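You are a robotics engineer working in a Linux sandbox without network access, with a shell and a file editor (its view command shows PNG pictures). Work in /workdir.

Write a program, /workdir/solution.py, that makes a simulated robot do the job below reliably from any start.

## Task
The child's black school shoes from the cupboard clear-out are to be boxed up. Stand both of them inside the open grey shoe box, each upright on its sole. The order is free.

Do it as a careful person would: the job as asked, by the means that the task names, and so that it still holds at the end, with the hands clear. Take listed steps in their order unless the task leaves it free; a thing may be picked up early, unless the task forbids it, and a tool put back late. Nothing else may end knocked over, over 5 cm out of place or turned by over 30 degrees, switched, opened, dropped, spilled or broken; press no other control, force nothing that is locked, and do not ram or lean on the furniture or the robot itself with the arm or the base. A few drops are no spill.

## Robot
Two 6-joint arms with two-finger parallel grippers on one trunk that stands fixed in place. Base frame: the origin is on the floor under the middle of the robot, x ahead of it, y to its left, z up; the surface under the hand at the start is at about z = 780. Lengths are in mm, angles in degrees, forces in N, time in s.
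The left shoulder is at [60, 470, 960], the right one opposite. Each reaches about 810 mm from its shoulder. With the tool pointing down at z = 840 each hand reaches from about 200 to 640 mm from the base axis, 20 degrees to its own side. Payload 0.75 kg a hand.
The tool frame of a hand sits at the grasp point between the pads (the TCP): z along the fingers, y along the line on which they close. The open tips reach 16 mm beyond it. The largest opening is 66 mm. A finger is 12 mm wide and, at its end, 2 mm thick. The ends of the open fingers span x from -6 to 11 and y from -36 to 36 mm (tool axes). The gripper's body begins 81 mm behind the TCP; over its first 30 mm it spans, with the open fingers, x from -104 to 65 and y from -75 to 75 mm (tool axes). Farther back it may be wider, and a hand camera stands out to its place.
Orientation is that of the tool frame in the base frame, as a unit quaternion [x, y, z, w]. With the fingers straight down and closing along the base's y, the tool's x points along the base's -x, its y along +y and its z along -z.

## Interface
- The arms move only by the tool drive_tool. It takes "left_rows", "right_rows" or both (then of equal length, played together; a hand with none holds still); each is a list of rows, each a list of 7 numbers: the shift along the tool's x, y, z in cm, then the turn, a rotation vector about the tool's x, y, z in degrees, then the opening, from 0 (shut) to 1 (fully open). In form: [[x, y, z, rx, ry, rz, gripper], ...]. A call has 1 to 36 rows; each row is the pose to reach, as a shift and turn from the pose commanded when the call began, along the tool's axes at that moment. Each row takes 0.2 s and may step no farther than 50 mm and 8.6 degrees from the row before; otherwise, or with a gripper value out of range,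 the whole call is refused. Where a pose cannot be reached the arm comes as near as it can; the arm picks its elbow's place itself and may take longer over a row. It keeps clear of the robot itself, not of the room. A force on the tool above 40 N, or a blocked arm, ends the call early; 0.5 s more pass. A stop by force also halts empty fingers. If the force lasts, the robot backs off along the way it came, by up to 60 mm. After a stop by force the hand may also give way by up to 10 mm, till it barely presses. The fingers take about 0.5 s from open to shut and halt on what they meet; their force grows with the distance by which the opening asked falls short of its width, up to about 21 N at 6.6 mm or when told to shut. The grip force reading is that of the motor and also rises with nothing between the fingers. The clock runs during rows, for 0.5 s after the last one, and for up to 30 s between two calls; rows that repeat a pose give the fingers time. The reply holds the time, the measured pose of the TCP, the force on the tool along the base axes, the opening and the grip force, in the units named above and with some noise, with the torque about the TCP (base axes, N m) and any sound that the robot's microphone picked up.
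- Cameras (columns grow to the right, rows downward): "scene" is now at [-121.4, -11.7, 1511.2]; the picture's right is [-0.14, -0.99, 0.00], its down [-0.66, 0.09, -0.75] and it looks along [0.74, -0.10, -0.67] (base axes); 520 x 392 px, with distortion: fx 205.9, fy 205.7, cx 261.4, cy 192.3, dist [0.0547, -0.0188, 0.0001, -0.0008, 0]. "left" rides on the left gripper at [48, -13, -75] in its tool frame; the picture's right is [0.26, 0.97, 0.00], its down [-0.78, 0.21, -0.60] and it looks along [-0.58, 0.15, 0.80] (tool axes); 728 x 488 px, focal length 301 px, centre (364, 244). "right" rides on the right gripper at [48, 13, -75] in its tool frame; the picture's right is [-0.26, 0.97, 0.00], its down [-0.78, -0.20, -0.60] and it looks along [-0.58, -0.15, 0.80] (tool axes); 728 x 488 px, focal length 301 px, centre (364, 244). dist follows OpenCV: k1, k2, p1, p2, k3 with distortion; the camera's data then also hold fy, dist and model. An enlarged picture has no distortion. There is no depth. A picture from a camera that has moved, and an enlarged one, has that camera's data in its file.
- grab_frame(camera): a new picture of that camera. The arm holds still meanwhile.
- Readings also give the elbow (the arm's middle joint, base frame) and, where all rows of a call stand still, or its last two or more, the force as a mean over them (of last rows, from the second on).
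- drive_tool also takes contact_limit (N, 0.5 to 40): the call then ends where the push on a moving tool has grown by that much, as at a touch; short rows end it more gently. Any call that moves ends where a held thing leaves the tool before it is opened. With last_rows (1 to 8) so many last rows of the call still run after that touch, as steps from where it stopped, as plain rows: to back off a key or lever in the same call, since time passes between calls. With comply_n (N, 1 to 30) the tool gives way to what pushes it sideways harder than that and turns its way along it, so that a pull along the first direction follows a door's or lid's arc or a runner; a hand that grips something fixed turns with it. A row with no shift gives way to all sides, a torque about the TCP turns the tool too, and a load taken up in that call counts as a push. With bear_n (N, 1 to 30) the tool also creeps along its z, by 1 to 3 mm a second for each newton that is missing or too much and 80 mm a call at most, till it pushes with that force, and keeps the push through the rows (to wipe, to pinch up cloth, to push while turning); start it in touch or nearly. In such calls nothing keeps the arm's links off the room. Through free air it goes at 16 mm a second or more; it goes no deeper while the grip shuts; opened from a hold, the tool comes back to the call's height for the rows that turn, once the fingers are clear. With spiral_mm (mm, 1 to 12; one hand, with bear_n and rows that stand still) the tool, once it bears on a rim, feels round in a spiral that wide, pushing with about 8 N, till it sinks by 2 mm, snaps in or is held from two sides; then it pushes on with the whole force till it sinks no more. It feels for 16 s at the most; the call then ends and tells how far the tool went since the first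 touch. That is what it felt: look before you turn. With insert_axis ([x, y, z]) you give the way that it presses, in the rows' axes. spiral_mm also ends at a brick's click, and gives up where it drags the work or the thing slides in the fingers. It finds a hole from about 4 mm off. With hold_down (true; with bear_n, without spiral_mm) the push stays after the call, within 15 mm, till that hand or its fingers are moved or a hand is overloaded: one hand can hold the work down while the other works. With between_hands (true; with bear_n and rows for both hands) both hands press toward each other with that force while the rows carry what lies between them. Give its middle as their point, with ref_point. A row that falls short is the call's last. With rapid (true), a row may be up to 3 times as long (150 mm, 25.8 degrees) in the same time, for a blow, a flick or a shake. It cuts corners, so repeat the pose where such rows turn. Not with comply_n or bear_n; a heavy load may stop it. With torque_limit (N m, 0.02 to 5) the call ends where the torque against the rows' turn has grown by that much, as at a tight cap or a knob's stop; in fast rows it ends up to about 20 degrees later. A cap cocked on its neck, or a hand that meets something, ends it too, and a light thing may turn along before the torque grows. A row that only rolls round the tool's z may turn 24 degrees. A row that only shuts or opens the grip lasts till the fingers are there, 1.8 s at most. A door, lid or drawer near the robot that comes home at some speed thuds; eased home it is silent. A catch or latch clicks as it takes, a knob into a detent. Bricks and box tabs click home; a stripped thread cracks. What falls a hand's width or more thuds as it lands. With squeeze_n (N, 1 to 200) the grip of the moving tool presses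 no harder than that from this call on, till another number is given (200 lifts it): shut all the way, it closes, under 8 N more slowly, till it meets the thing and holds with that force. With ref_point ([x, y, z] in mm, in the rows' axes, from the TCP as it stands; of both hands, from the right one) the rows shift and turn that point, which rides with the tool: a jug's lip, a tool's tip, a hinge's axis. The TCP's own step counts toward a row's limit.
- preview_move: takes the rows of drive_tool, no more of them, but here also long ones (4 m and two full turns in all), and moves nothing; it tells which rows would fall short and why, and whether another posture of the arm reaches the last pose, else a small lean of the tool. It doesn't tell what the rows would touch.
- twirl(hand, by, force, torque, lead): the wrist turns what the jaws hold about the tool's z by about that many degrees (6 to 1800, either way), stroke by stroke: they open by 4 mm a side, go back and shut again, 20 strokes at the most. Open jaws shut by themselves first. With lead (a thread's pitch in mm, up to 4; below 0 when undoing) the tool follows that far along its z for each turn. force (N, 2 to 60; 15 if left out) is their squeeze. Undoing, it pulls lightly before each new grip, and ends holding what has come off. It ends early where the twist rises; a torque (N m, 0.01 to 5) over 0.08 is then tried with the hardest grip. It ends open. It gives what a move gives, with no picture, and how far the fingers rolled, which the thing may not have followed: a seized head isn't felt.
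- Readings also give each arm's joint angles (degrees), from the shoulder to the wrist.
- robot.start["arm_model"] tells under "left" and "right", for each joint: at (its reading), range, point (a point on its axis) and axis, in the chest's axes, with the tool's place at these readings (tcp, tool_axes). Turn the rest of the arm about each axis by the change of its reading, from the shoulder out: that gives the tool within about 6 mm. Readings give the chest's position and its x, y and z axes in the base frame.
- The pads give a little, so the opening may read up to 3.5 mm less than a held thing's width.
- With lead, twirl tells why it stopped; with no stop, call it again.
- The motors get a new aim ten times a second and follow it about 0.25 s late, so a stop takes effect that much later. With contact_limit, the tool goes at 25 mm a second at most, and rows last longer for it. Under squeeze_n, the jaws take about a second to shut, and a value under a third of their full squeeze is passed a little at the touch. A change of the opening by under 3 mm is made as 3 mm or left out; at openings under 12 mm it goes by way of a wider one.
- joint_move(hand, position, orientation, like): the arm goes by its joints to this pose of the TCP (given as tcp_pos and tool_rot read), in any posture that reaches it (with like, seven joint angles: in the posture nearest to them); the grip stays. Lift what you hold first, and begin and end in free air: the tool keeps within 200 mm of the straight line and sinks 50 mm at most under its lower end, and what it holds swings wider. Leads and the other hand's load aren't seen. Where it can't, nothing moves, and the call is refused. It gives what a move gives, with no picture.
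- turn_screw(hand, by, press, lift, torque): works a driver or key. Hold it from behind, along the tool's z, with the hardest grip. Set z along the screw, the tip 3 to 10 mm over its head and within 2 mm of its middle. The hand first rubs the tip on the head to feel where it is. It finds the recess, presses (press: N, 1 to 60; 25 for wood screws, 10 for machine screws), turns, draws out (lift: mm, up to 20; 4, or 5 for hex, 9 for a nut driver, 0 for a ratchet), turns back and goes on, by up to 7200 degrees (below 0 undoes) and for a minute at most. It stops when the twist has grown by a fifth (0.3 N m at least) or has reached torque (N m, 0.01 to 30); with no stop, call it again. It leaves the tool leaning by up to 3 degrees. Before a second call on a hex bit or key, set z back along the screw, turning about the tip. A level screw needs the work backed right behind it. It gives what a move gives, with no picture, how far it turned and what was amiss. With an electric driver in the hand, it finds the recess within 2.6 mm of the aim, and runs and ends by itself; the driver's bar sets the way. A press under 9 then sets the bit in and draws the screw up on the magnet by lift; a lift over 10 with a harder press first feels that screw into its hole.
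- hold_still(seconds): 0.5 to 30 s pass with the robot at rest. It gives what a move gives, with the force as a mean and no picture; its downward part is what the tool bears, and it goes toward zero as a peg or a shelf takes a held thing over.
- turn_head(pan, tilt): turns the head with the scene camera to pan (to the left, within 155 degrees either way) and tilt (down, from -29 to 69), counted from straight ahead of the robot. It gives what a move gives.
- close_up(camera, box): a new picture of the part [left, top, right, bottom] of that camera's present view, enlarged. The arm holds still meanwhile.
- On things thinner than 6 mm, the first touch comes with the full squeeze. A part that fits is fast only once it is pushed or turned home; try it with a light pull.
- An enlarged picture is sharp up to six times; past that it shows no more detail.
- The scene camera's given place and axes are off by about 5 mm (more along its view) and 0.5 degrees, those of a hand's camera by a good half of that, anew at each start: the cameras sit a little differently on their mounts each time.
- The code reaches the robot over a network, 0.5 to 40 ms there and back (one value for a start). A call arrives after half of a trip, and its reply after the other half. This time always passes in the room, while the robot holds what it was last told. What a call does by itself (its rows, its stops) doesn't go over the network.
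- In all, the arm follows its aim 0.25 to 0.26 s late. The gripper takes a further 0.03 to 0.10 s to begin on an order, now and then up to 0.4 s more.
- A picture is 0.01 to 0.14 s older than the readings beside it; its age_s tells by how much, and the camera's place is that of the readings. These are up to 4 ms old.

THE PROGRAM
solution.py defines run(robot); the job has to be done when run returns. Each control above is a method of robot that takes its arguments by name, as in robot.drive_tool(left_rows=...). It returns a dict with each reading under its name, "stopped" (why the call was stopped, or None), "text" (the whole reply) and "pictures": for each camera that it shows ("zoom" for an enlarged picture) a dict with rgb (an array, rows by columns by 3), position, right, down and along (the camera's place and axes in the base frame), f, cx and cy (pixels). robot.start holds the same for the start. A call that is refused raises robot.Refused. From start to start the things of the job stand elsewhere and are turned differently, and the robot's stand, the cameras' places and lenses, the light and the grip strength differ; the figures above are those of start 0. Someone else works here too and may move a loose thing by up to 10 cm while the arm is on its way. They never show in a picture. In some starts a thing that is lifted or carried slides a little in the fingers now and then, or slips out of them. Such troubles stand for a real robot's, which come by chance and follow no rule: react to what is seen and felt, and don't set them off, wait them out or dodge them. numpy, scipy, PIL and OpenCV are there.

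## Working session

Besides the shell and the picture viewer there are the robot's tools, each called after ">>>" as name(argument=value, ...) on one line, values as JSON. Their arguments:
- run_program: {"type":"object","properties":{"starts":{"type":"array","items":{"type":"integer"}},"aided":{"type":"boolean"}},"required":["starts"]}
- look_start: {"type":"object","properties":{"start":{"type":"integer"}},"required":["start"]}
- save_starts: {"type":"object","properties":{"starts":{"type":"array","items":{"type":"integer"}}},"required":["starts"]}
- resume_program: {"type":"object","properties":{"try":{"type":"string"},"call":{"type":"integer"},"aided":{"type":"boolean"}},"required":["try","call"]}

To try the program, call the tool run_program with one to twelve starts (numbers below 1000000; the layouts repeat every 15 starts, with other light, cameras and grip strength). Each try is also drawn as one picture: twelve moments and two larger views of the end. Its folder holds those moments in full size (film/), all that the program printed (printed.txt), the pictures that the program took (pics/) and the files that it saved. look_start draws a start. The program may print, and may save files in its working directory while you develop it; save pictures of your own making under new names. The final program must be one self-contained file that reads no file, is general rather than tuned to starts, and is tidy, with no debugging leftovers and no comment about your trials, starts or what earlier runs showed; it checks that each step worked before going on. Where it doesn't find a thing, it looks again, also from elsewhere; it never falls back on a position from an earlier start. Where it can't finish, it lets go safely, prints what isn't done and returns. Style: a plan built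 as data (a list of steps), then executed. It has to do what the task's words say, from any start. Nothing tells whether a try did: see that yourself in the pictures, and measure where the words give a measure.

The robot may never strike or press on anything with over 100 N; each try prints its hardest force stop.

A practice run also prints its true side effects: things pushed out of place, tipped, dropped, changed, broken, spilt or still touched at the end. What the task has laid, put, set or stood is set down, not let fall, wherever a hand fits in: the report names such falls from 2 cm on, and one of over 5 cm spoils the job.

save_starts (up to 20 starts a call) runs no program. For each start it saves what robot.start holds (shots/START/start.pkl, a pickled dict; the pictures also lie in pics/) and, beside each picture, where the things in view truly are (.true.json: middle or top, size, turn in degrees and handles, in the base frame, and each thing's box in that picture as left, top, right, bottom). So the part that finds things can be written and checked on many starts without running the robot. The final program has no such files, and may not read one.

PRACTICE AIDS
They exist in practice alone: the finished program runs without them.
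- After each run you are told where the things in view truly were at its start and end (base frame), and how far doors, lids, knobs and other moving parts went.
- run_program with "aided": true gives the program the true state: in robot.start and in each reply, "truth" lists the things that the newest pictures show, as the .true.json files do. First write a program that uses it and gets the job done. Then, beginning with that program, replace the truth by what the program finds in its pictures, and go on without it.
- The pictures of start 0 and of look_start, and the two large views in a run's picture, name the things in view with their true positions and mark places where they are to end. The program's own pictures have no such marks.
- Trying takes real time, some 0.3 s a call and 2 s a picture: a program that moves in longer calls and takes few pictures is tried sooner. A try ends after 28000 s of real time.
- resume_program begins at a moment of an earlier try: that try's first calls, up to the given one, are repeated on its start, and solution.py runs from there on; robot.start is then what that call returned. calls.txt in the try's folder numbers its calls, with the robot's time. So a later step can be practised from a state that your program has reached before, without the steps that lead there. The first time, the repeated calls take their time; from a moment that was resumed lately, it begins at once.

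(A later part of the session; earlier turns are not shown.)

```bash
cd /workdir/dev; cat p1_geometry.py p2_vision.py
```

```text
"""Stand the two black school shoes upright in the open grey shoe box.

Lengths are in mm and angles in degrees; a pose is a 4 x 4 matrix in the base frame.
"""
from collections import namedtuple
from contextlib import suppress
from itertools import chain, count, product

import cv2
import numpy as np
from scipy.interpolate import CubicSpline
from scipy.ndimage import gaussian_filter1d
from scipy.spatial import cKDTree
from scipy.spatial.transform import Rotation

# ---------------------------------------------------------------- shapes

BENCH_Z = 780.0
BOX_OUTER = np.array([155.5, 95.5])     # half length and half width
BOX_INNER = np.array([152.0, 92.0])
BOX_HEIGHT, BOX_FLOOR = 116.0, 4.0
RIM_Z = BENCH_Z + BOX_HEIGHT
FULL_OPENING = 66.0

# The right-foot shoe: x to the toe, z up from the sole. Each row is one place round the shoe:
# sole edge (x, y), side (x, y, z), shoulder (x, y, z), middle of the collar's roll (x, y, z).
SHOE_TABLE = np.array([
    [-103.0, -1.2, -100.6, -0.5, 30.1, -100.1, 0.5, 50.6, -94.2, -0.8, 67.2],
    [-93.7, 20.7, -89.9, 17.9, 30.1, -89.8, 15.0, 50.1, -87.8, 14.6, 66.5],
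    [-69.1, 30.3, -69.2, 27.9, 30.0, -68.8, 23.5, 49.9, -70.4, 23.3, 61.0],
    [-36.9, 30.2, -39.0, 27.1, 30.3, -41.1, 25.8, 50.1, -43.2, 24.4, 55.4],
    [-12.1, 31.3, -8.9, 27.0, 28.9, -13.1, 25.0, 49.7, -20.8, 23.1, 56.8],
    [17.9, 39.8, 18.6, 35.9, 29.4, 5.6, 25.7, 47.6, -13.6, 22.9, 59.2],
    [58.2, 43.3, 50.5, 38.8, 28.5, 26.4, 24.3, 49.5, -2.0, 17.7, 60.6],
    [91.6, 31.1, 85.2, 24.0, 32.5, 43.0, 14.3, 47.2, 4.5, 12.4, 60.0],
    [102.8, 1.8, 92.5, -1.3, 34.1, 52.3, -1.4, 46.5, 9.0, 3.3, 59.6],
    [86.8, -25.0, 80.5, -20.3, 29.8, 43.1, -14.2, 46.9, 8.2, -10.2, 59.8],
    [55.0, -40.1, 50.5, -36.4, 28.1, 27.3, -25.5, 49.1, 0.3, -21.9, 60.5],
    [20.6, -43.2, 18.5, -39.4, 30.6, 6.8, -29.5, 48.5, -10.5, -28.6, 59.9],
    [-10.4, -38.6, -9.6, -34.7, 28.8, -13.4, -31.8, 50.1, -18.3, -30.5, 57.6],
    [-38.1, -35.0, -38.8, -33.7, 30.5, -40.8, -28.6, 50.1, -42.7, -28.4, 55.2],
    [-69.8, -31.2, -69.2, -28.0, 29.8, -69.7, -24.8, 50.0, -72.5, -23.9, 61.5],
    [-92.5, -22.6, -89.5, -19.2, 30.1, -89.5, -18.9, 50.2, -88.1, -15.1, 66.5],
])
SOLE_HEIGHT, WELT_WIDTH, COLLAR_RADIUS, TOE_SPRING = 8.9, 6.8, 3.5, 7.5


def shoe_rings(points=96):
    """The right-foot shoe's surface as closed rings, from the sole to the collar's inner edge."""
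    rows = len(SHOE_TABLE)
    spline = CubicSpline(np.arange(rows + 1), np.vstack([SHOE_TABLE, SHOE_TABLE[:1]]), bc_type="periodic")
    places = np.arange(points) * rows / points
    value, slope = spline(places), spline(places, 1)

    def outward(column):
        return unit(np.c_[-slope[:, column + 1], slope[:, column], np.zeros(points)])

    sole = np.c_[value[:, :2], TOE_SPRING * np.clip((value[:, 0] - 41) / 63, 0, 1) ** 2]
    collar = value[:, 8:]
    upper = CubicSpline(range(4), [sole + SOLE_HEIGHT * UP - WELT_WIDTH * outward(0), value[:, 2:5], value[:, 5:8],
                                   collar + COLLAR_RADIUS * (0.6 * outward(8) - 0.8 * UP)], bc_type="natural")
    roll = [collar + COLLAR_RADIUS * (np.cos(a) * outward(8) + np.sin(a) * UP) for a in np.linspace(0, np.pi, 5)]
    return np.array([sole, sole + SOLE_HEIGHT / 2 * UP, sole + SOLE_HEIGHT * UP, *upper(np.linspace(0, 3, 13)), *roll])


# ---------------------------------------------------------------- poses

def unit(v):
    return v / (np.linalg.norm(v, axis=-1, keepdims=True) + 1e-12)


def wrap(angle):
    return (angle + 180.0) % 360.0 - 180.0


def pose(position=(0, 0, 0), rotation=np.eye(3)):
    result = np.eye(4)
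    result[:3, :3], result[:3, 3] = rotation, position
    return result


def turn(x=0.0, y=0.0, z=0.0):
    return Rotation.from_rotvec([x, y, z], degrees=True).as_matrix()


def turn_of(rotation):
    return Rotation.from_matrix(rotation[:3, :3]).as_rotvec(degrees=True)


def standing(x, y, yaw, z=BENCH_Z):
    return pose((x, y, z), turn(z=yaw))


def shifted(where, x=0.0, y=0.0, z=0.0):
    return pose((x, y, z)) @ where


def place(where, points):
    return points @ where[:3, :3].T + where[:3, 3]


def yaw_of(where):
    return np.degrees(np.arctan2(where[1, 0] - where[0, 1], where[0, 0] + where[1, 1]))


def tilt_of(where):
    return np.degrees(np.arccos(np.clip(where[2, 2], -1, 1)))


def difference(a, b):
    """The shift, and the turn on the spot, that lead from pose b to pose a."""
    return pose(a[:3, 3] - b[:3, 3], a[:3, :3] @ b[:3, :3].T)


def adjusted(where, change):
    return pose(where[:3, 3] + change[:3, 3], change[:3, :3] @ where[:3, :3])


def within(a, b, distance, angle):
    change = difference(a, b)
    return np.linalg.norm(change[:3, 3]) <= distance and np.linalg.norm(turn_of(change)) <= angle


def outside_by(half, points):
    """How far points lie outside a centred rectangle; negative inside."""
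    return (abs(points[..., :2]) - half).max(-1)


class Frame:
    """An estimated pose, which may ride on another."""

    def __init__(self, own, parent=None):
        self.own, self.parent = own, parent

    @property
    def pose(self):
        return self.parent.pose @ self.own if self.parent else self.own

    def rides_on(self, frame):
        return self is frame or bool(self.parent and self.parent.rides_on(frame))

    def attach(self, parent):
        self.own, self.parent = (inverse(parent.pose) @ self.pose if parent else self.pose), parent


inverse = np.linalg.inv
UP = np.array([0.0, 0.0, 1.0])
POINT_DOWN = pose(rotation=np.diag([-1.0, 1.0, -1.0]))
SHOE_RINGS = {foot: shoe_rings() * [1, foot, 1] for foot in (1, -1)}     # 1: right foot, -1: left foot


# ---------------------------------------------------------------- the gripper

# Sections of a finger in tool axes: z, least x, greatest x, thickness behind the pad.
FINGER_SECTIONS = [(16, -6, 6, 2.5), (-36, -13, 22, 21), (-50, -15, 30, 27), (-81, -15, 30, 27)]
# Rail, camera, bracket and wrist as x, y and z ranges in tool axes.
HAND_BLOCKS = [((-24, 24), (-77, 77), (-111, -81)), ((24, 65), (-25, 25), (-95, -68)),
               ((-104, -24), (-28, 28), (-150, -81)), ((-35, 35), (-35, 35), (-240, -111))]

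GRIP_X, GRIP_HEIGHT = -45.0, 43.0                  # where a shoe's side wall is pinched
APPROACH_OPENING, RELEASE_OPENING = 33.0, 18.0


def finger_parts(opening):
    """Both fingers as convex pieces of eight corners each."""
    return np.array([[(x, side * (opening / 2 + y), z) for z, low, high, thick in pair
                      for x in (low, high) for y in (0, thick)]
                     for side in (1, -1) for pair in zip(FINGER_SECTIONS, FINGER_SECTIONS[1:])], float)


def hand_parts(opening):
    return np.concatenate([finger_parts(opening), [list(product(*block)) for block in HAND_BLOCKS]])


# ---------------------------------------------------------------- fitting shapes to pictures

REACHES = (22, 18, 14, 10, 7, 5, 3.5, 2.5)       # how far each round of a fit looks for an edge
SHOE_STEP = 0.35
CONVINCING, CERTAIN = 0.5, 0.8                   # agreement between a fitted shape and the pictures


def camera_pose(picture):
    return pose(picture["position"], np.c_[picture["right"], picture["down"], picture["along"]])


class View:
    """A picture whose camera rides on a frame."""

    def __init__(self, picture, carrier, carrier_as_read):
        self.frame = Frame(inverse(carrier_as_read) @ camera_pose(picture), carrier)
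        self.focal = np.array([picture["f"], picture.get("fy", picture["f"])])
        self.centre = np.array([picture["cx"], picture["cy"]])
        self.bend = picture.get("dist", (0, 0))
        self.size = np.array(picture["rgb"].shape[1::-1])
        colours = cv2.GaussianBlur(picture["rgb"].astype(np.float32), (0, 0), 0.7) + 8
        self.red = np.log(colours[..., 0])
        self.grey = np.log(colours.mean(2))
        self.blue = np.log(colours[..., 2]) - self.red
        self.free = np.ones_like(self.red)

    def local(self, points):
        camera = self.frame.pose
        return (points - camera[:3, 3]) @ camera[:3, :3]

    def project(self, points):
        local = self.local(points)
        flat = local[..., :2] / np.maximum(local[..., 2:], 3.0)
        r2 = np.minimum((flat ** 2).sum(-1, keepdims=True), 3.0)
        return self.centre + self.focal * flat * (1 + self.bend[0] * r2 + self.bend[1] * r2 ** 2)

    def cover(self, parts, margin):
        """Masks out convex pieces, given by their corners, and so many pixels round them."""
        for part in parts:
            hull = cv2.convexHull(np.clip(self.project(part), -9000, 9000).astype(np.int32))
            cv2.fillConvexPoly(self.free, hull, 0)
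            cv2.polylines(self.free, [hull], True, 0, int(2 * margin))

    def sample(self, channel, pixels):
        return cv2.remap(channel, pixels.astype(np.float32), None, cv2.INTER_LINEAR, borderMode=cv2.BORDER_REPLICATE)

    def shows(self, pixels):
        inside = ((pixels > 2) & (pixels < self.size - 3)).all(-1)
        return inside & (self.sample(self.free, np.atleast_3d(pixels.T).T).reshape(inside.shape) > 0.99)


# Points of a shape's edges, with the direction in the picture in which the channel should rise, and by how much.
Edges = namedtuple("Edges", "points normals channel step")


def outline(pixels):
    """Which points of a projected grid of rings lie on its outline, and the outward directions there."""
    low = pixels.min((0, 1))
    zoom = 300 / max(np.ptp(pixels, axis=(0, 1)).max(), 1)
    grid = (pixels - low) * zoom + 3
    lines = np.round(grid * 16).astype(np.int32)
    canvas = np.zeros((308, 308), np.uint8)
    cv2.polylines(canvas, list(lines), True, 1, shift=4)
    cv2.polylines(canvas, list(np.ascontiguousarray(lines.swapaxes(0, 1))), False, 1, shift=4)
    border = max(cv2.findContours(canvas, cv2.RETR_EXTERNAL, cv2.CHAIN_APPROX_NONE)[0], key=len)[:, 0].astype(float)
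    along = unit(gaussian_filter1d(border, 4, axis=0, order=1, mode="wrap"))[::4]
    outward = along[:, ::-1] * [-1, 1]
    grid, border = grid.reshape(-1, 2), border[::4]
    near = cKDTree(grid, balanced_tree=False, compact_nodes=False).query(border, 8)[1]
    offset = grid[near] - border[:, None]
    merit = (offset * outward[:, None]).sum(2) - 0.15 * abs((offset * along[:, None]).sum(2))
    chosen, first = np.unique(near[np.arange(len(border)), merit.argmax(1)], return_index=True)
    return chosen, outward[first]


class Shoe:
    def __init__(self, frame, foot):
        self.frame, self.foot = frame, foot
        self.hull = SHOE_RINGS[foot][::2, ::3].reshape(-1, 3)

    def edges(self, view):
        """The dark outline, and the collar's inner edge round the darker opening."""
        where = self.frame.pose
        rings = place(where, SHOE_RINGS[self.foot])
        pixels = np.clip(view.project(rings), -150, view.size + 150)
        chosen, outward = outline(pixels)
        found = [Edges(rings.reshape(-1, 3)[chosen], outward, view.red, SHOE_STEP)]
        if unit(view.frame.pose[:3, 3] - rings[-1].mean(0)) @ where[:3, 2] > 0.35:
            crest = pixels[-3]
            outward = unit(np.roll(crest, -1, 0) - np.roll(crest, 1, 0))[:, ::-1] * [-1, 1]
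            outward *= np.sign(((crest - crest.mean(0)) * outward).sum())
            innermost = (pixels[-5:] * outward).sum(2).argmin(0) - 5
            found.append(Edges(rings[innermost, np.arange(len(crest))], outward, view.grey, 0.5))
        return found

    def hides(self, view, points):
        near, far = view.local(place(self.frame.pose, self.hull)), view.local(points)
        apart, nearest = cKDTree(unit(near)).query(unit(far))
        depth = np.linalg.norm(near[nearest], axis=1)
        return (apart * depth < 9) & (depth < np.linalg.norm(far, axis=1) + 15)


def rectangle(half, z=0.0):
    return np.array([(half[0] * x, half[1] * y, z) for x, y in ((1, 1), (-1, 1), (-1, -1), (1, -1))])


class Box:
    def __init__(self, frame):
        self.frame = frame
        self.hull = np.vstack([rectangle(BOX_OUTER, z) for z in (0, BOX_HEIGHT)])

    def edges(self, view):
        """The rim's inner edge (brown to grey) and the outline (grey to brown)."""
        where = self.frame.pose
        eye = view.frame.pose[:3, 3]
        local_eye = place(inverse(where), eye)
        top, bottom = rectangle(BOX_OUTER, BOX_HEIGHT), rectangle(BOX_OUTER)
        inner = rectangle(BOX_INNER, BOX_HEIGHT)
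        faces = [(local_eye - top[i]) @ (bottom[i] + bottom[i - 1]) > 0 for i in range(4)]
        lines = [(inner[i - 1], inner[i], 1) for i in range(4)]
        for i in range(4):
            ring = bottom if faces[i] else top
            lines.append((ring[i - 1], ring[i], -1))
            if faces[i] != faces[(i + 1) % 4]:
                lines.append((top[i], bottom[i], -1))
        points, normals = [], []
        for start, end, sense in lines:
            line = place(where, np.linspace(start, end, int(np.linalg.norm(end - start) / 6))[1:-1])
            middle = place(where, np.array([0, 0, BOX_HEIGHT if sense > 0 else BOX_HEIGHT / 2]))
            across = np.cross(line[0] - eye, line[-1] - eye)
            across *= sense * np.sign(across @ (eye - middle))
            points.append(line)
            normals.append(np.tile(unit(across @ view.frame.pose[:3, :2]), (len(line), 1)))
        return [Edges(np.concatenate(points), np.concatenate(normals), view.blue, 0.12)]

    def hides(self, view, points):
        to_box = inverse(self.frame.pose)
        points, eye = place(to_box, points), place(to_box, view.frame.pose[:3, 3])
        hidden = np.zeros(len(points), bool)
        for axis, side in product((0, 1), (1, -1)):
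            share = (side * (BOX_INNER[axis] + 2) - points[:, axis]) / (eye[axis] - points[:, axis] + 1e-9)
            hit = points + share[:, None] * (eye - points)
            hidden |= ((share > 0) & (share < 1) & (hit[:, 2] < BOX_HEIGHT + 4)
                       & (abs(hit[:, 1 - axis]) < BOX_OUTER[1 - axis] + 4))
        return hidden


# Where edges were found: the shape's points, the directions in space along which they were sought,
# how far along these the edges lie, and how distinct they are (0 to 1).
Matches = namedtuple("Matches", "points directions offsets strengths")


def extent(*shapes):
    return np.vstack([place(shape.frame.pose, shape.hull) for shape in shapes])


def match_edges(view, shape, others, reach):
    blur = max(0.8, reach / 8)
    steps = np.linspace(-1, 1, 81) * (reach + 2.5 * blur)
    width = blur / (steps[1] - steps[0])
    found = [(np.zeros((0, 3)), np.zeros((0, 3)), np.zeros(0), np.zeros(0))]
    for points, normals, channel, step in shape.edges(view):
        pixels, local = view.project(points), view.local(points)
        keep = view.shows(pixels) & (local[:, 2] > 20)
        for other in others:
            if other is not shape:
                keep &= ~other.hides(view, points)
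        if not keep.any():
            continue
        points, normals, pixels, local = points[keep], normals[keep], pixels[keep], local[keep]
        probes = pixels[:, None] + steps[:, None] * (normals * view.focal / local[:, 2:])[:, None]
        rise = 2.5 * width * gaussian_filter1d(view.sample(channel, probes), width, order=1) / step
        rise *= view.shows(probes) & (abs(steps) <= reach)
        peak = np.clip((np.tanh(rise / 2) * (1 - 0.3 * (steps / reach) ** 2)).argmax(1), 1, len(steps) - 2)
        slant = -(normals * local[:, :2]).sum(1) / local[:, 2]
        directions = np.c_[normals, slant] @ view.frame.pose[:3, :3].T
        strengths = np.clip(1.25 * rise[np.arange(len(peak)), peak] - 0.25, 0, 1)
        found.append((points, directions, steps[peak], strengths))
    return Matches(*map(np.concatenate, zip(*found)))


def fit(views, shapes, spreads, others=()):
    """Moves frames till the shapes' edges lie on those in the pictures.

    spreads tells for each frame that may move how far off it may be, along and about its parent's axes.
    """
    beliefs = [frame.own for frame in spreads]
    firmness = np.maximum(np.concatenate(list(spreads.values())), 1e-3) ** -2.0
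    change = np.zeros(len(firmness))
    for reach in REACHES:
        slopes, offsets, strengths = [], [], []
        for view, shape in product(views, shapes):
            found = match_edges(view, shape, [*shapes, *others], reach)
            columns = []
            for frame in spreads:
                sign = shape.frame.rides_on(frame) - view.frame.rides_on(frame)
                axes = sign * (frame.parent.pose[:3, :3] if frame.parent else np.eye(3))
                moment = np.radians(np.cross(found.points - frame.pose[:3, 3], found.directions))
                columns += [found.directions @ axes, moment @ axes]
            slopes.append(np.hstack(columns))
            offsets.append(found.offsets)
            strengths.append(found.strengths)
        slopes, strengths = np.vstack(slopes), np.concatenate(strengths)
        offsets = np.concatenate(offsets) + slopes @ change
        for tolerance in reach * np.array([0.6, 0.4, 0.3, 0.2, 0.15]):
            weights = strengths / (1 + ((offsets - slopes @ change) / tolerance) ** 2) / (0.6 * reach) ** 2
            change = np.linalg.solve((slopes.T * weights) @ slopes + np.diag(firmness), (slopes.T * weights) @ offsets)
        for frame, belief, part in zip(spreads, beliefs, change.reshape(-1, 6)):
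            frame.own = adjusted(belief, pose(part[:3], turn(*part[3:])))


def agreement(views, shape, others=()):
    """The share of the shape's visible edges that the pictures bear out; low if hardly any are visible."""
    found = [match_edges(view, shape, others, 3.0) for view in views]
    support = sum((f.strengths * np.exp(-0.5 * (f.offsets / 1.2) ** 2)).sum() for f in found)
    return support / max(sum(len(f.offsets) for f in found), 35)


def best_fit(views, shapes, spreads, guesses=(), others=()):
    """Fits once from each guess at the first frame of spreads, and returns the first shape's best agreement.

    The frames keep that fit if it is convincing, and otherwise stay as they were.
    """
    def assume(poses):
        for frame, own in zip(spreads, poses):
            frame.own = own

    before = [frame.own for frame in spreads]
    best_score, best = 0.0, before
    for guess in guesses or before[:1]:
        assume([guess, *before[1:]])
        fit(views, shapes, spreads, others)
        score = agreement(views, shapes[0], [*shapes, *others])
        if score > best_score:
            best_score, best = score, [frame.own for frame in spreads]
        if score > CERTAIN:
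            break
    assume(best if best_score >= CONVINCING else before)
    return best_score
```

```bash
cd /workdir/dev; cat p3_search.py p4_robot.py
```

```text
# ---------------------------------------------------------------- searching pictures

CELL = 4.0
MAP = np.stack(np.meshgrid(np.arange(100, 760, CELL), np.arange(-760, 600, CELL), indexing="ij"), -1)

# How far off a pose may be: along its x, y and z, and about them.
SOUGHT = (40, 40, 0, 0, 0, 20)
KNOWN = (4, 4, 0, 0, 0, 2.5)
UNSTEADY = (6, 6, 4, 5, 5, 4)
FALLEN = (30, 30, 12, 15, 15, 15)
SCENE_CAMERA = (7, 5, 7, 0.5, 0.5, 0.5)
TOOL = (6, 6, 6, 2.5, 2.5, 2.5)
PINCH = (4, 2, 6, 5, 12, 4)

UPRIGHT_POSES = [pose(rotation=turn(z=yaw)) for yaw in (0, 20, -20)]
FALLEN_POSES = [pose((0, 30, 36), turn(x=95)), pose((0, -30, 36), turn(x=-95)), pose((0, 0, 63), turn(x=180))]


def from_above(view, channel, z):
    """A channel of the picture, laid on the map as if all that it shows were at one height; NaN where unseen."""
    pixels = view.project(np.dstack([MAP, np.full(MAP.shape[:2], z)]))
    return np.where(view.shows(pixels), view.sample(channel, pixels), np.nan)


def likely_places(image, half, inner, outer, yaw_step, apart):
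    """Yields, best first, where and how turned a rectangle parts a low inner band of the map from a high outer one."""
    offsets = np.stack(np.meshgrid(*[np.arange(-50, 51) * CELL] * 2, indexing="ij"), -1)
    image = np.nan_to_num(image, nan=np.nanmean(image)).astype(np.float32)
    yaws = np.arange(0, 180, yaw_step)
    scores = []
    for yaw in yaws:
        distance = outside_by(half, offsets @ turn(z=yaw)[:2, :2])
        low, high = ((distance > band[0]) & (distance <= band[1]) for band in (inner, outer))
        scores.append(cv2.filter2D(image, -1, high / high.sum() - low / low.sum()))
    best_yaw, score = yaws[np.argmax(scores, 0)], np.max(scores, 0)
    for _ in range(10):
        cell = np.unravel_index(score.argmax(), score.shape)
        yield standing(*MAP[cell], best_yaw[cell]), score[cell]
        score[np.linalg.norm(MAP - MAP[cell], axis=2) < apart] = -np.inf


def box_guesses(view):
    """The box is brown or dark within, but grey on its thin rim and outside."""
    red, blue = (from_above(view, channel, RIM_Z) for channel in (view.red, view.blue))
    grey = np.clip((blue - np.nanpercentile(blue, 20)) / 0.35, 0, 1)
    greyer_than_beside = np.tanh((blue - cv2.GaussianBlur(blue, (0, 0), 2)) / 0.06)
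    image = np.where(red < np.nanmedian(red) - 0.9, -0.3, grey + greyer_than_beside)
    for guess, _ in likely_places(image, BOX_INNER, (-12, -3), (-1, 5), 2, 25):
        yield guess


def shoe_guesses(views):
    """A shoe is darker and less brown than the bench and the inside of the box."""
    maps = []
    for view in views:
        red, blue = (from_above(view, channel, BENCH_Z + 35) for channel in (view.red, view.blue))
        brown = blue < np.nanpercentile(blue, 40)
        maps.append(np.clip((np.median(red[brown]) - red) / 0.7, 0, 1)
                    * np.clip((blue - np.median(blue[brown])) / 0.25, 0, 1))
    places = likely_places(-np.fmax.reduce(maps), np.array([103, 42]), (-99, -5), (25, 45), 10, 70)
    return [guess for guess, score in places if score > 0.2]


def identify_shoe(view, guess, feet, others):
    """The shoe that the picture shows near a guess, upright or fallen, or None."""
    best_score, best = CONVINCING, None
    for rests, spread in ((UPRIGHT_POSES, SOUGHT), (FALLEN_POSES, FALLEN)):
        for foot, way in product(feet, (0, 180)):
            shoe = Shoe(Frame(guess @ pose(rotation=turn(z=way))), foot)
            score = best_fit([view], [shoe], {shoe.frame: spread}, [shoe.frame.own @ r for r in rests], others=others)
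            if score >= best_score:
                best_score, best = score, shoe
        if best_score > CERTAIN:
            break
    return best


def bare_bench(view):
    """Where the map has the colour of the bench."""
    red, blue = (from_above(view, channel, BENCH_Z) for channel in (view.red, view.blue))
    middle = outside_by(np.array([130, 380]), MAP - (380, -50)) < 0
    return (abs(blue - np.nanmedian(blue[middle])) < 0.16) & (red > np.nanmedian(red[middle]) - 0.9)


# ---------------------------------------------------------------- the robot

ARM_REACH = 582.0                 # from shoulder to wrist
TOOL_LENGTH = 200.0               # from wrist to grasp point
ROLL_LIMIT = 162.0
TRAVEL_Z = 1010.0
BLOCKED_FORCE = 18.0
LEAST_HELD_WIDTH, GREATEST_HELD_WIDTH = 1.2, 11.0
PARKING = {"left": (230, 480, 1080), "right": (200, -620, 1080)}


class Setback(Exception):
    """A step did not have the result that it should."""


def at_height(where, z):
    return shifted(where, z=z - where[2, 3])


def backed_off(tool, distance):
    return tool @ pose((0, 0, -distance))


class Arm:
    """One arm. Its tool frame is where the tool is believed to be: the readings, corrected by what pictures showed."""

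    def __init__(self, robot, hand):
        self.robot, self.hand = robot, hand
        self.shoulder = np.array([60.0, 470.0 if hand == "left" else -470.0, 960.0])
        self.as_read, self.tool = np.eye(4), Frame(np.eye(4))
        self.take_readings(robot.start)
        self.aim, self.opening = self.as_read, FULL_OPENING
        self.mount = inverse(self.as_read) @ camera_pose(robot.start["pictures"][hand])

    def take_readings(self, reply):
        self.width, self.force = reply[f"{self.hand}_grip_width"], reply[f"{self.hand}_wrist_force"]
        self.elbow = np.array(reply[f"{self.hand}_elbow"])
        self.follow(pose(reply[f"{self.hand}_tcp_pos"], Rotation.from_quat(reply[f"{self.hand}_tool_rot"]).as_matrix()))

    def follow(self, as_read):
        self.tool.own = adjusted(as_read, difference(self.tool.own, self.as_read))
        self.as_read = as_read

    def bearing(self, tool):
        x, y = tool[:2, 3] - self.shoulder[:2]
        return np.degrees(np.arctan2(y, x))

    def roll(self, tool):
        return wrap(yaw_of(tool @ POINT_DOWN) - self.bearing(tool))

    def between(self, start, end, share):
        """A pose on the way from start to end, turning the way round that the wrist allows."""
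        def coordinates(tool):
            yaw = self.bearing(tool) + self.roll(tool)
            return np.r_[tool[:3, 3], turn_of((tool @ POINT_DOWN)[:3, :3] @ turn(z=-yaw)), yaw]

        mixed = (1 - share) * coordinates(start) + share * coordinates(end)
        return pose(mixed[:3], turn(*mixed[3:6]) @ turn(z=mixed[6])) @ POINT_DOWN

    def overreach(self, tool):
        return np.linalg.norm(tool[:3, 3] - TOOL_LENGTH * tool[:3, 2] - self.shoulder) - ARM_REACH

    def within_reach(self, tool):
        """The pose, leaning toward the shoulder as far as it must, about the sole of a held shoe."""
        pivot = tool[:3, 3] + GRIP_HEIGHT * tool[:3, 2]
        axis = unit(np.cross((0, 0, 1), self.shoulder - pivot))
        for _ in range(6):
            lean = np.degrees(max(self.overreach(tool), 0) / (TOOL_LENGTH + GRIP_HEIGHT))
            tool = pose(pivot, turn(*(lean * axis))) @ pose(-pivot) @ tool
        return tool

    def rows_between(self, start, end, step):
        for rows in count(int(np.linalg.norm(end[:3, 3] - start[:3, 3]) / step) + 1):
            path = [start] + [self.within_reach(self.between(start, end, (row + 1) / rows)) for row in range(rows)]
            if all(within(a, b, 48, 8.2) for a, b in zip(path, path[1:])) or rows > 90:
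                return path[1:]

    def move(self, *targets, opening=None, exactly=False, step=40, **limits):
        """Moves the tool through the targets, and returns why it was stopped, or None.

        exactly makes up for the present lag of the soft joints, which lasts while a move goes on the same way.
        """
        self.opening = self.opening if opening is None else opening
        correction = difference(self.aim if exactly else self.as_read, self.tool.pose)
        path = [self.aim]
        for target in targets:
            path += self.rows_between(path[-1], self.within_reach(adjusted(target, correction)), step)
        for first in range(0, len(path) - 1, 21):
            stopped = self.drive(path[first:first + 22], **limits)
            if stopped:
                return stopped
        return None

    def drive(self, path, **limits):
        rows = [[*(row[:3, 3] / 10), *turn_of(row), self.opening / FULL_OPENING] for row in inverse(path[0]) @ path[1:]]
        reply = self.robot.drive_tool(**{f"{self.hand}_rows": rows}, **limits)
        self.take_readings(reply)
        stopped = reply["stopped"]
        if not stopped:
            self.aim = path[-1]
        elif "measured" in stopped:
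            self.aim = self.as_read
        else:
            passed = [self.between(a, b, share) for a, b in zip(path, path[1:]) for share in np.linspace(0, 1, 9)]
            self.aim = min(passed, key=lambda tool: np.linalg.norm(tool[:3, 3] - self.as_read[:3, 3]))
        if not within(self.aim, self.as_read, 35, 10):
            self.aim = self.as_read
            return stopped or "the arm fell short"
        return stopped

    def set_fingers(self, opening):
        self.opening = opening
        self.drive([self.aim] * 4)

    def descend(self, target, height):
        """Comes along the fingers to that height over the target, in stages that each correct what the last left."""
        for _ in range(20):
            level = (target - self.tool.pose)[:3, 3] @ target[:3, 2]
            if level < height + 2.5:
                return
            self.move(backed_off(target, max(level - 18, height)), exactly=True, step=7)
            if self.force[2] > BLOCKED_FORCE or self.opening == 0 and self.width < LEAST_HELD_WIDTH:
                break
        raise Setback("the way down was not free" if self.width > LEAST_HELD_WIDTH else "the shoe slipped out")

    def touch_down(self, target):
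        """Goes down till the load rests, at about the target, and stops pressing."""
        for limit in (8, 35):
            if self.tool.pose[2, 3] > target[2, 3] + 5:
                self.move(shifted(target, z=-10), exactly=True, step=4, contact_limit=limit)
        self.move(self.tool.pose)

    def insist(self, *targets, **options):
        """Moves through free air, where only the joints' friction can feign a force: a stop is tried once more."""
        stopped = self.move(*targets, **options)
        if stopped and "left the tool" not in stopped and self.tool.pose[2, 3] > TRAVEL_Z - 30:
            stopped = self.move(targets[-1], **options)
        if stopped:
            raise Setback(stopped)

    def rise(self, z):
        """Goes straight up to at least about that height."""
        for _ in range(4):
            if self.tool.pose[2, 3] > z - 22:
                return
            self.move(at_height(self.tool.pose, z + 8), step=25)
        raise Setback("the way up was not free")

    def travel(self, target, opening=None):
        """Goes up, over whatever stands on the bench, and down to the target."""
        self.rise(TRAVEL_Z)
        self.insist(at_height(target, max(target[2, 3], TRAVEL_Z)), target, opening=opening)

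    def park(self):
        parked = pose(PARKING[self.hand]) @ POINT_DOWN
        if not within(self.tool.pose, parked, 30, 15):
            self.travel(parked)

    def view(self):
        picture = self.robot.grab_frame(camera=self.hand)["pictures"][self.hand]
        self.follow(camera_pose(picture) @ inverse(self.mount))
        view = View(picture, self.tool, self.as_read)
        view.cover(place(self.tool.pose, finger_parts(self.width)), 7)
        return view

    def parts(self):
        """The hand and the arm's links as convex pieces."""
        cube = np.array(list(product((-40, 40), repeat=3)))
        joints = [place(self.tool.pose, np.array([0, 0, -TOOL_LENGTH])), self.elbow, self.shoulder]
        return [*place(self.tool.pose, hand_parts(self.width)),
                *(np.vstack([a + cube, b + cube]) for a, b in zip(joints, joints[1:]))]


class SceneCamera:
    def __init__(self, robot, arms):
        self.robot, self.arms = robot, arms
        robot.turn_head(pan=-5, tilt=48)
        picture = robot.grab_frame(camera="scene")["pictures"]["scene"]
        self.as_read = camera_pose(picture)
        self.frame = Frame(self.as_read)
        self.whole = View(picture, self.frame, self.as_read)

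    def view(self, points):
        """An enlarged picture that takes in the points, with the arms masked out."""
        pixels = self.whole.project(points)
        size = self.whole.size * np.clip(((np.ptp(pixels, axis=0) + 18) / self.whole.size).max(), 1 / 6, 0.9)
        corner = np.clip((pixels.min(0) + pixels.max(0) - size) / 2, 0, self.whole.size - size)
        reply = self.robot.close_up(camera="scene", box=[int(value) for value in (*corner, *(corner + size))])
        view = View(reply["pictures"]["zoom"], self.frame, self.as_read)
        for arm in self.arms:
            view.cover(arm.parts(), 6)
        return view
```

```bash
cd /workdir/dev; cat p5_plan.py
```

```text
# ---------------------------------------------------------------- planning

Step = namedtuple("Step", "action arm shoe target")

# Good places for the right and the left shoe in the box (x, y, yaw), and the room that they leave all round.
PACKINGS = [((34.9, 39.6, -6.8), (-36.5, -36.6, 171.4), 14.1),
            ((39.5, -40.8, 7.7), (-41.2, 27.2, 16.3), 10.8),
            ((39.8, 44.6, -6.8), (-39.8, -40.4, 1.2), 9.2)]
LEAST_ROOM = 3.0
RELAY_EFFORT = 25.0               # of setting a shoe down for the other hand
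STEEPEST_GRIP = 48.0              # a shoe that leans farther is rolled over before it is taken
PUSH_X, PUSH_RUN_UP = -20.0, 26.0     # where along a fallen shoe the fingers push, and from how far


def packings():
    """Each packing, also mirrored and turned end for end: the places by foot, in the box's axes, and the room."""
    for (*pair, room), mirror, way in product(PACKINGS, (1, -1), (0, 180)):
        yield {foot * mirror: pose(rotation=turn(z=way)) @ standing(x, y * mirror, yaw * mirror, BOX_FLOOR)
               for foot, (x, y, yaw) in zip((1, -1), pair)}, room


def sole_of(shoe, where=None):
    return place(shoe.frame.pose if where is None else where, SHOE_RINGS[shoe.foot][0])


def is_boxed(shoe, box):
    in_box = inverse(box.frame.pose) @ shoe.frame.pose
    return (outside_by(BOX_INNER, sole_of(shoe, in_box)).max() < 8 and tilt_of(in_box) < 8
            and in_box[2, 3] < BOX_FLOOR + 8)


def roomiest(shoe, start, neighbour):
    """The place near start, in the box's axes, that keeps a shoe farthest from the walls and its neighbour."""
    shifts = np.array([(x, y, 0) for x in range(-12, 13, 3) for y in range(-8, 9)], float)
    beside = cKDTree(sole_of(neighbour, neighbour.frame.own)[:, :2])
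    options = []
    for yaw in np.arange(-6, 6.1, 1.5):
        turned = start @ pose(rotation=turn(z=yaw))
        points = sole_of(shoe, turned)[::2] + shifts[:, None]
        room = np.minimum(-outside_by(BOX_INNER, points), beside.query(points[..., :2])[0]).min(1)
        best = (room - 0.03 * np.linalg.norm(shifts, axis=1)).argmax()
        options.append((shifted(turned, *shifts[best]), room[best]))
    return max(options, key=lambda option: option[1])


def grips(foot):
    """Tool poses, in the shoe's axes, that pinch either side wall of its opening, with the camera on either side."""
    return [pose((GRIP_X, foot * y, GRIP_HEIGHT), turn(z=camera + foot * yaw)) @ POINT_DOWN
            for y, yaw in ((23.5, -2), (-26.5, -3)) for camera in (0, 180)]


def effort(arm, shoe, where, grip, box):
    """How hard it is for an arm to hold a shoe in that place by that grip; infinite if it can't."""
    tool = where @ grip
    if abs(arm.roll(tool)) > ROLL_LIMIT or arm.overreach(tool) > 24:
        return np.inf
    corners = place(tool, hand_parts(RELEASE_OPENING)).reshape(-1, 3)
    to_box = inverse(box.frame.pose)
    if outside_by(BOX_INNER, place(to_box, tool[:3, 3])) < 0:
        from_wall = -outside_by(BOX_INNER, place(to_box, corners))
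    else:
        from_wall = outside_by(BOX_OUTER, place(to_box, corners))
    on_rim = max(np.minimum(10 - from_wall, RIM_Z + 12 - corners[:, 2]).max(), 0)
    toward_back = corners[corners[:, 2] < TRAVEL_Z - 45, 0].max() - clear_up_to(box, sole_of(shoe, where))
    stretch = arm.overreach(at_height(tool, TRAVEL_Z))
    return on_rim ** 2 / 10 + max(toward_back, 0) / 8 + (max(stretch, 0) / 19) ** 2 if on_rim < 16 else np.inf


def clear_up_to(box, sole):
    """How far back the bench is known to be clear of tall things."""
    return max(sole[:, 0].max(), place(box.frame.pose, rectangle(BOX_OUTER))[:, 0].max())


def times_failed(arm, shoe, grip, failures):
    return sum(step.arm is arm and step.shoe.foot == shoe.foot and within(step.target, grip, 20, 30)
               for step in failures)


def transfer(arms, shoe, start, goal, box, failures):
    """The effort and the steps of the easiest way for one arm to move a shoe from start to the frame goal."""
    best = np.inf, []
    for arm, grip in product(arms, grips(shoe.foot)):
        total = effort(arm, shoe, start, grip, box) + effort(arm, shoe, goal.pose, grip, box)
        total += abs(arm.roll(start @ grip) - arm.roll(goal.pose @ grip)) / 70
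        total += 3 * times_failed(arm, shoe, grip, failures)
        if total < best[0]:
            best = total, [Step("reach", arm, shoe, grip), Step("pinch", arm, shoe, grip),
                           Step("lift", arm, shoe, None), Step("carry", arm, shoe, goal),
                           Step("lower", arm, shoe, goal), Step("release", arm, shoe, goal),
                           Step("park", arm, None, None)]
    return best


def is_free(shoe, where, scene, margin=20):
    """Whether a shoe could stand there on the bench, clear of the box and the other shoe."""
    sole = sole_of(shoe, where)
    others = [extent(other)[:, :2] for other in scene.shoes if other is not shoe]
    return (outside_by(BOX_OUTER, place(inverse(scene.box.frame.pose), sole)).min() > margin
            and all(cKDTree(other).query(sole[:, :2])[0].min() > margin for other in others))


def free_places(shoe, scene):
    """Places on the bare bench, round the box, where a shoe can stand."""
    inland = cv2.erode(scene.bench.astype(np.uint8), np.ones((7, 7), np.uint8))
    box = scene.box.frame.pose
    back = clear_up_to(scene.box, sole_of(shoe))
    for x, y, yaw in product(range(240, 520, 25), range(-360, 361, 20), range(0, 360, 30)):
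        where = standing(x, box[1, 3] + y, yaw_of(box) + yaw)
        sole = sole_of(shoe, where)
        cells = np.clip((sole[:, :2] - MAP[0, 0]) / CELL, 0, np.array(inland.shape) - 1).astype(int)
        if inland[tuple(cells.T)].mean() > 0.97 and sole[:, 0].max() < back and is_free(shoe, where, scene):
            yield where


def rolling_stroke(shoe):
    """The places of a point high on a fallen shoe while this rolls over the edge toward its sole, and that direction."""
    where, points = shoe.frame.pose, extent(shoe)
    along = unit(where[:3, 0] * (1, 1, 0))
    across = np.cross(along, UP)
    across *= -np.sign(across @ where[:3, 2])
    pivot = points[(points @ (across - 2 * UP)).argmax()]
    middle = points[abs(shoe.hull[:, 0] - PUSH_X) < 25]
    contact = middle[(middle @ (UP - across)).argmax()]
    contact = contact + along * (along @ (place(where, np.array([PUSH_X, 0, 0])) - contact))
    return [pivot + turn(*(angle * np.cross(UP, across))) @ (contact - pivot) for angle in range(0, 61, 10)], across


def righting(arms, shoe, box, failures):
    """The steps of the easiest way to roll a fallen shoe over with the fingertips."""
    (contact, *_), across = rolling_stroke(shoe)
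    best = np.inf, []
    for arm, camera in product(arms, (0, 180)):
        tool = pose(contact - PUSH_RUN_UP * across, turn(z=np.degrees(np.arctan2(across[1], across[0])) + camera))
        grip = inverse(shoe.frame.pose) @ tool @ POINT_DOWN
        total = effort(arm, shoe, shoe.frame.pose, grip, box) + 3 * times_failed(arm, shoe, grip, failures)
        if total < best[0]:
            best = total, [Step("reach", arm, shoe, grip), Step("roll_over", arm, shoe, grip),
                           Step("park", arm, None, None)]
    return best[1]


def boxing(scene, arms, waiting, failures):
    """The steps of the easiest way to stand the waiting shoes in the box, beside any that is to stay there."""
    box = scene.box
    staying = [shoe for shoe in scene.shoes if shoe not in waiting and shoe.frame.parent]
    spots = {}

    def easiest_way(shoe, goal):
        direct = transfer(arms, shoe, shoe.frame.pose, goal, box, failures)
        if direct[0] < RELAY_EFFORT or not any(effort(arm, shoe, goal.pose, grip, box) < RELAY_EFFORT
                                               for arm in arms for grip in grips(shoe.foot)):
            return direct
        if shoe not in spots:
            there = [(spot, transfer(arms, shoe, shoe.frame.pose, Frame(spot), box, failures))
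                     for spot in free_places(shoe, scene)]
            spots[shoe] = [(spot, way) for spot, way in there if way[1]]
        ways = [direct]
        for spot, (first_effort, first_steps) in spots[shoe]:
            second_effort, second_steps = transfer(arms, shoe, spot, goal, box, failures)
            ways.append((RELAY_EFFORT + first_effort + second_effort, first_steps + second_steps))
        return min(ways, key=lambda way: way[0])

    best = np.inf, []
    for places, room in packings():
        for neighbour, shoe in product(staying, waiting):
            places[shoe.foot], room = roomiest(shoe, places[shoe.foot], neighbour)
        if room > LEAST_ROOM:
            ways = {shoe: easiest_way(shoe, Frame(places[shoe.foot], box.frame)) for shoe in waiting}
            order = sorted(waiting, key=lambda shoe: (not shoe.frame.parent, -ways[shoe][0]))
            total = sum(ways[shoe][0] for shoe in order) + 150 / room
            if total < best[0]:
                best = total, [step for shoe in order for step in ways[shoe][1]]
    return best[1]


def make_plan(scene, arms, failures, dropped):
    """The next steps: a fallen shoe is righted first, and a boxed one is moved only if it fell in or is in the way."""
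    for shoe in scene.shoes:
        if tilt_of(shoe.frame.pose) > STEEPEST_GRIP and (steps := righting(arms, shoe, scene.box, failures)):
            return steps
    upright = [shoe for shoe in scene.shoes if tilt_of(shoe.frame.pose) <= STEEPEST_GRIP]
    waiting = [shoe for shoe in upright if shoe.foot in dropped or not is_boxed(shoe, scene.box)]
    for shoes in (waiting, upright, *([shoe] for shoe in waiting)) if waiting else ():
        if steps := boxing(scene, arms, shoes, failures):
            return steps
    return []
```

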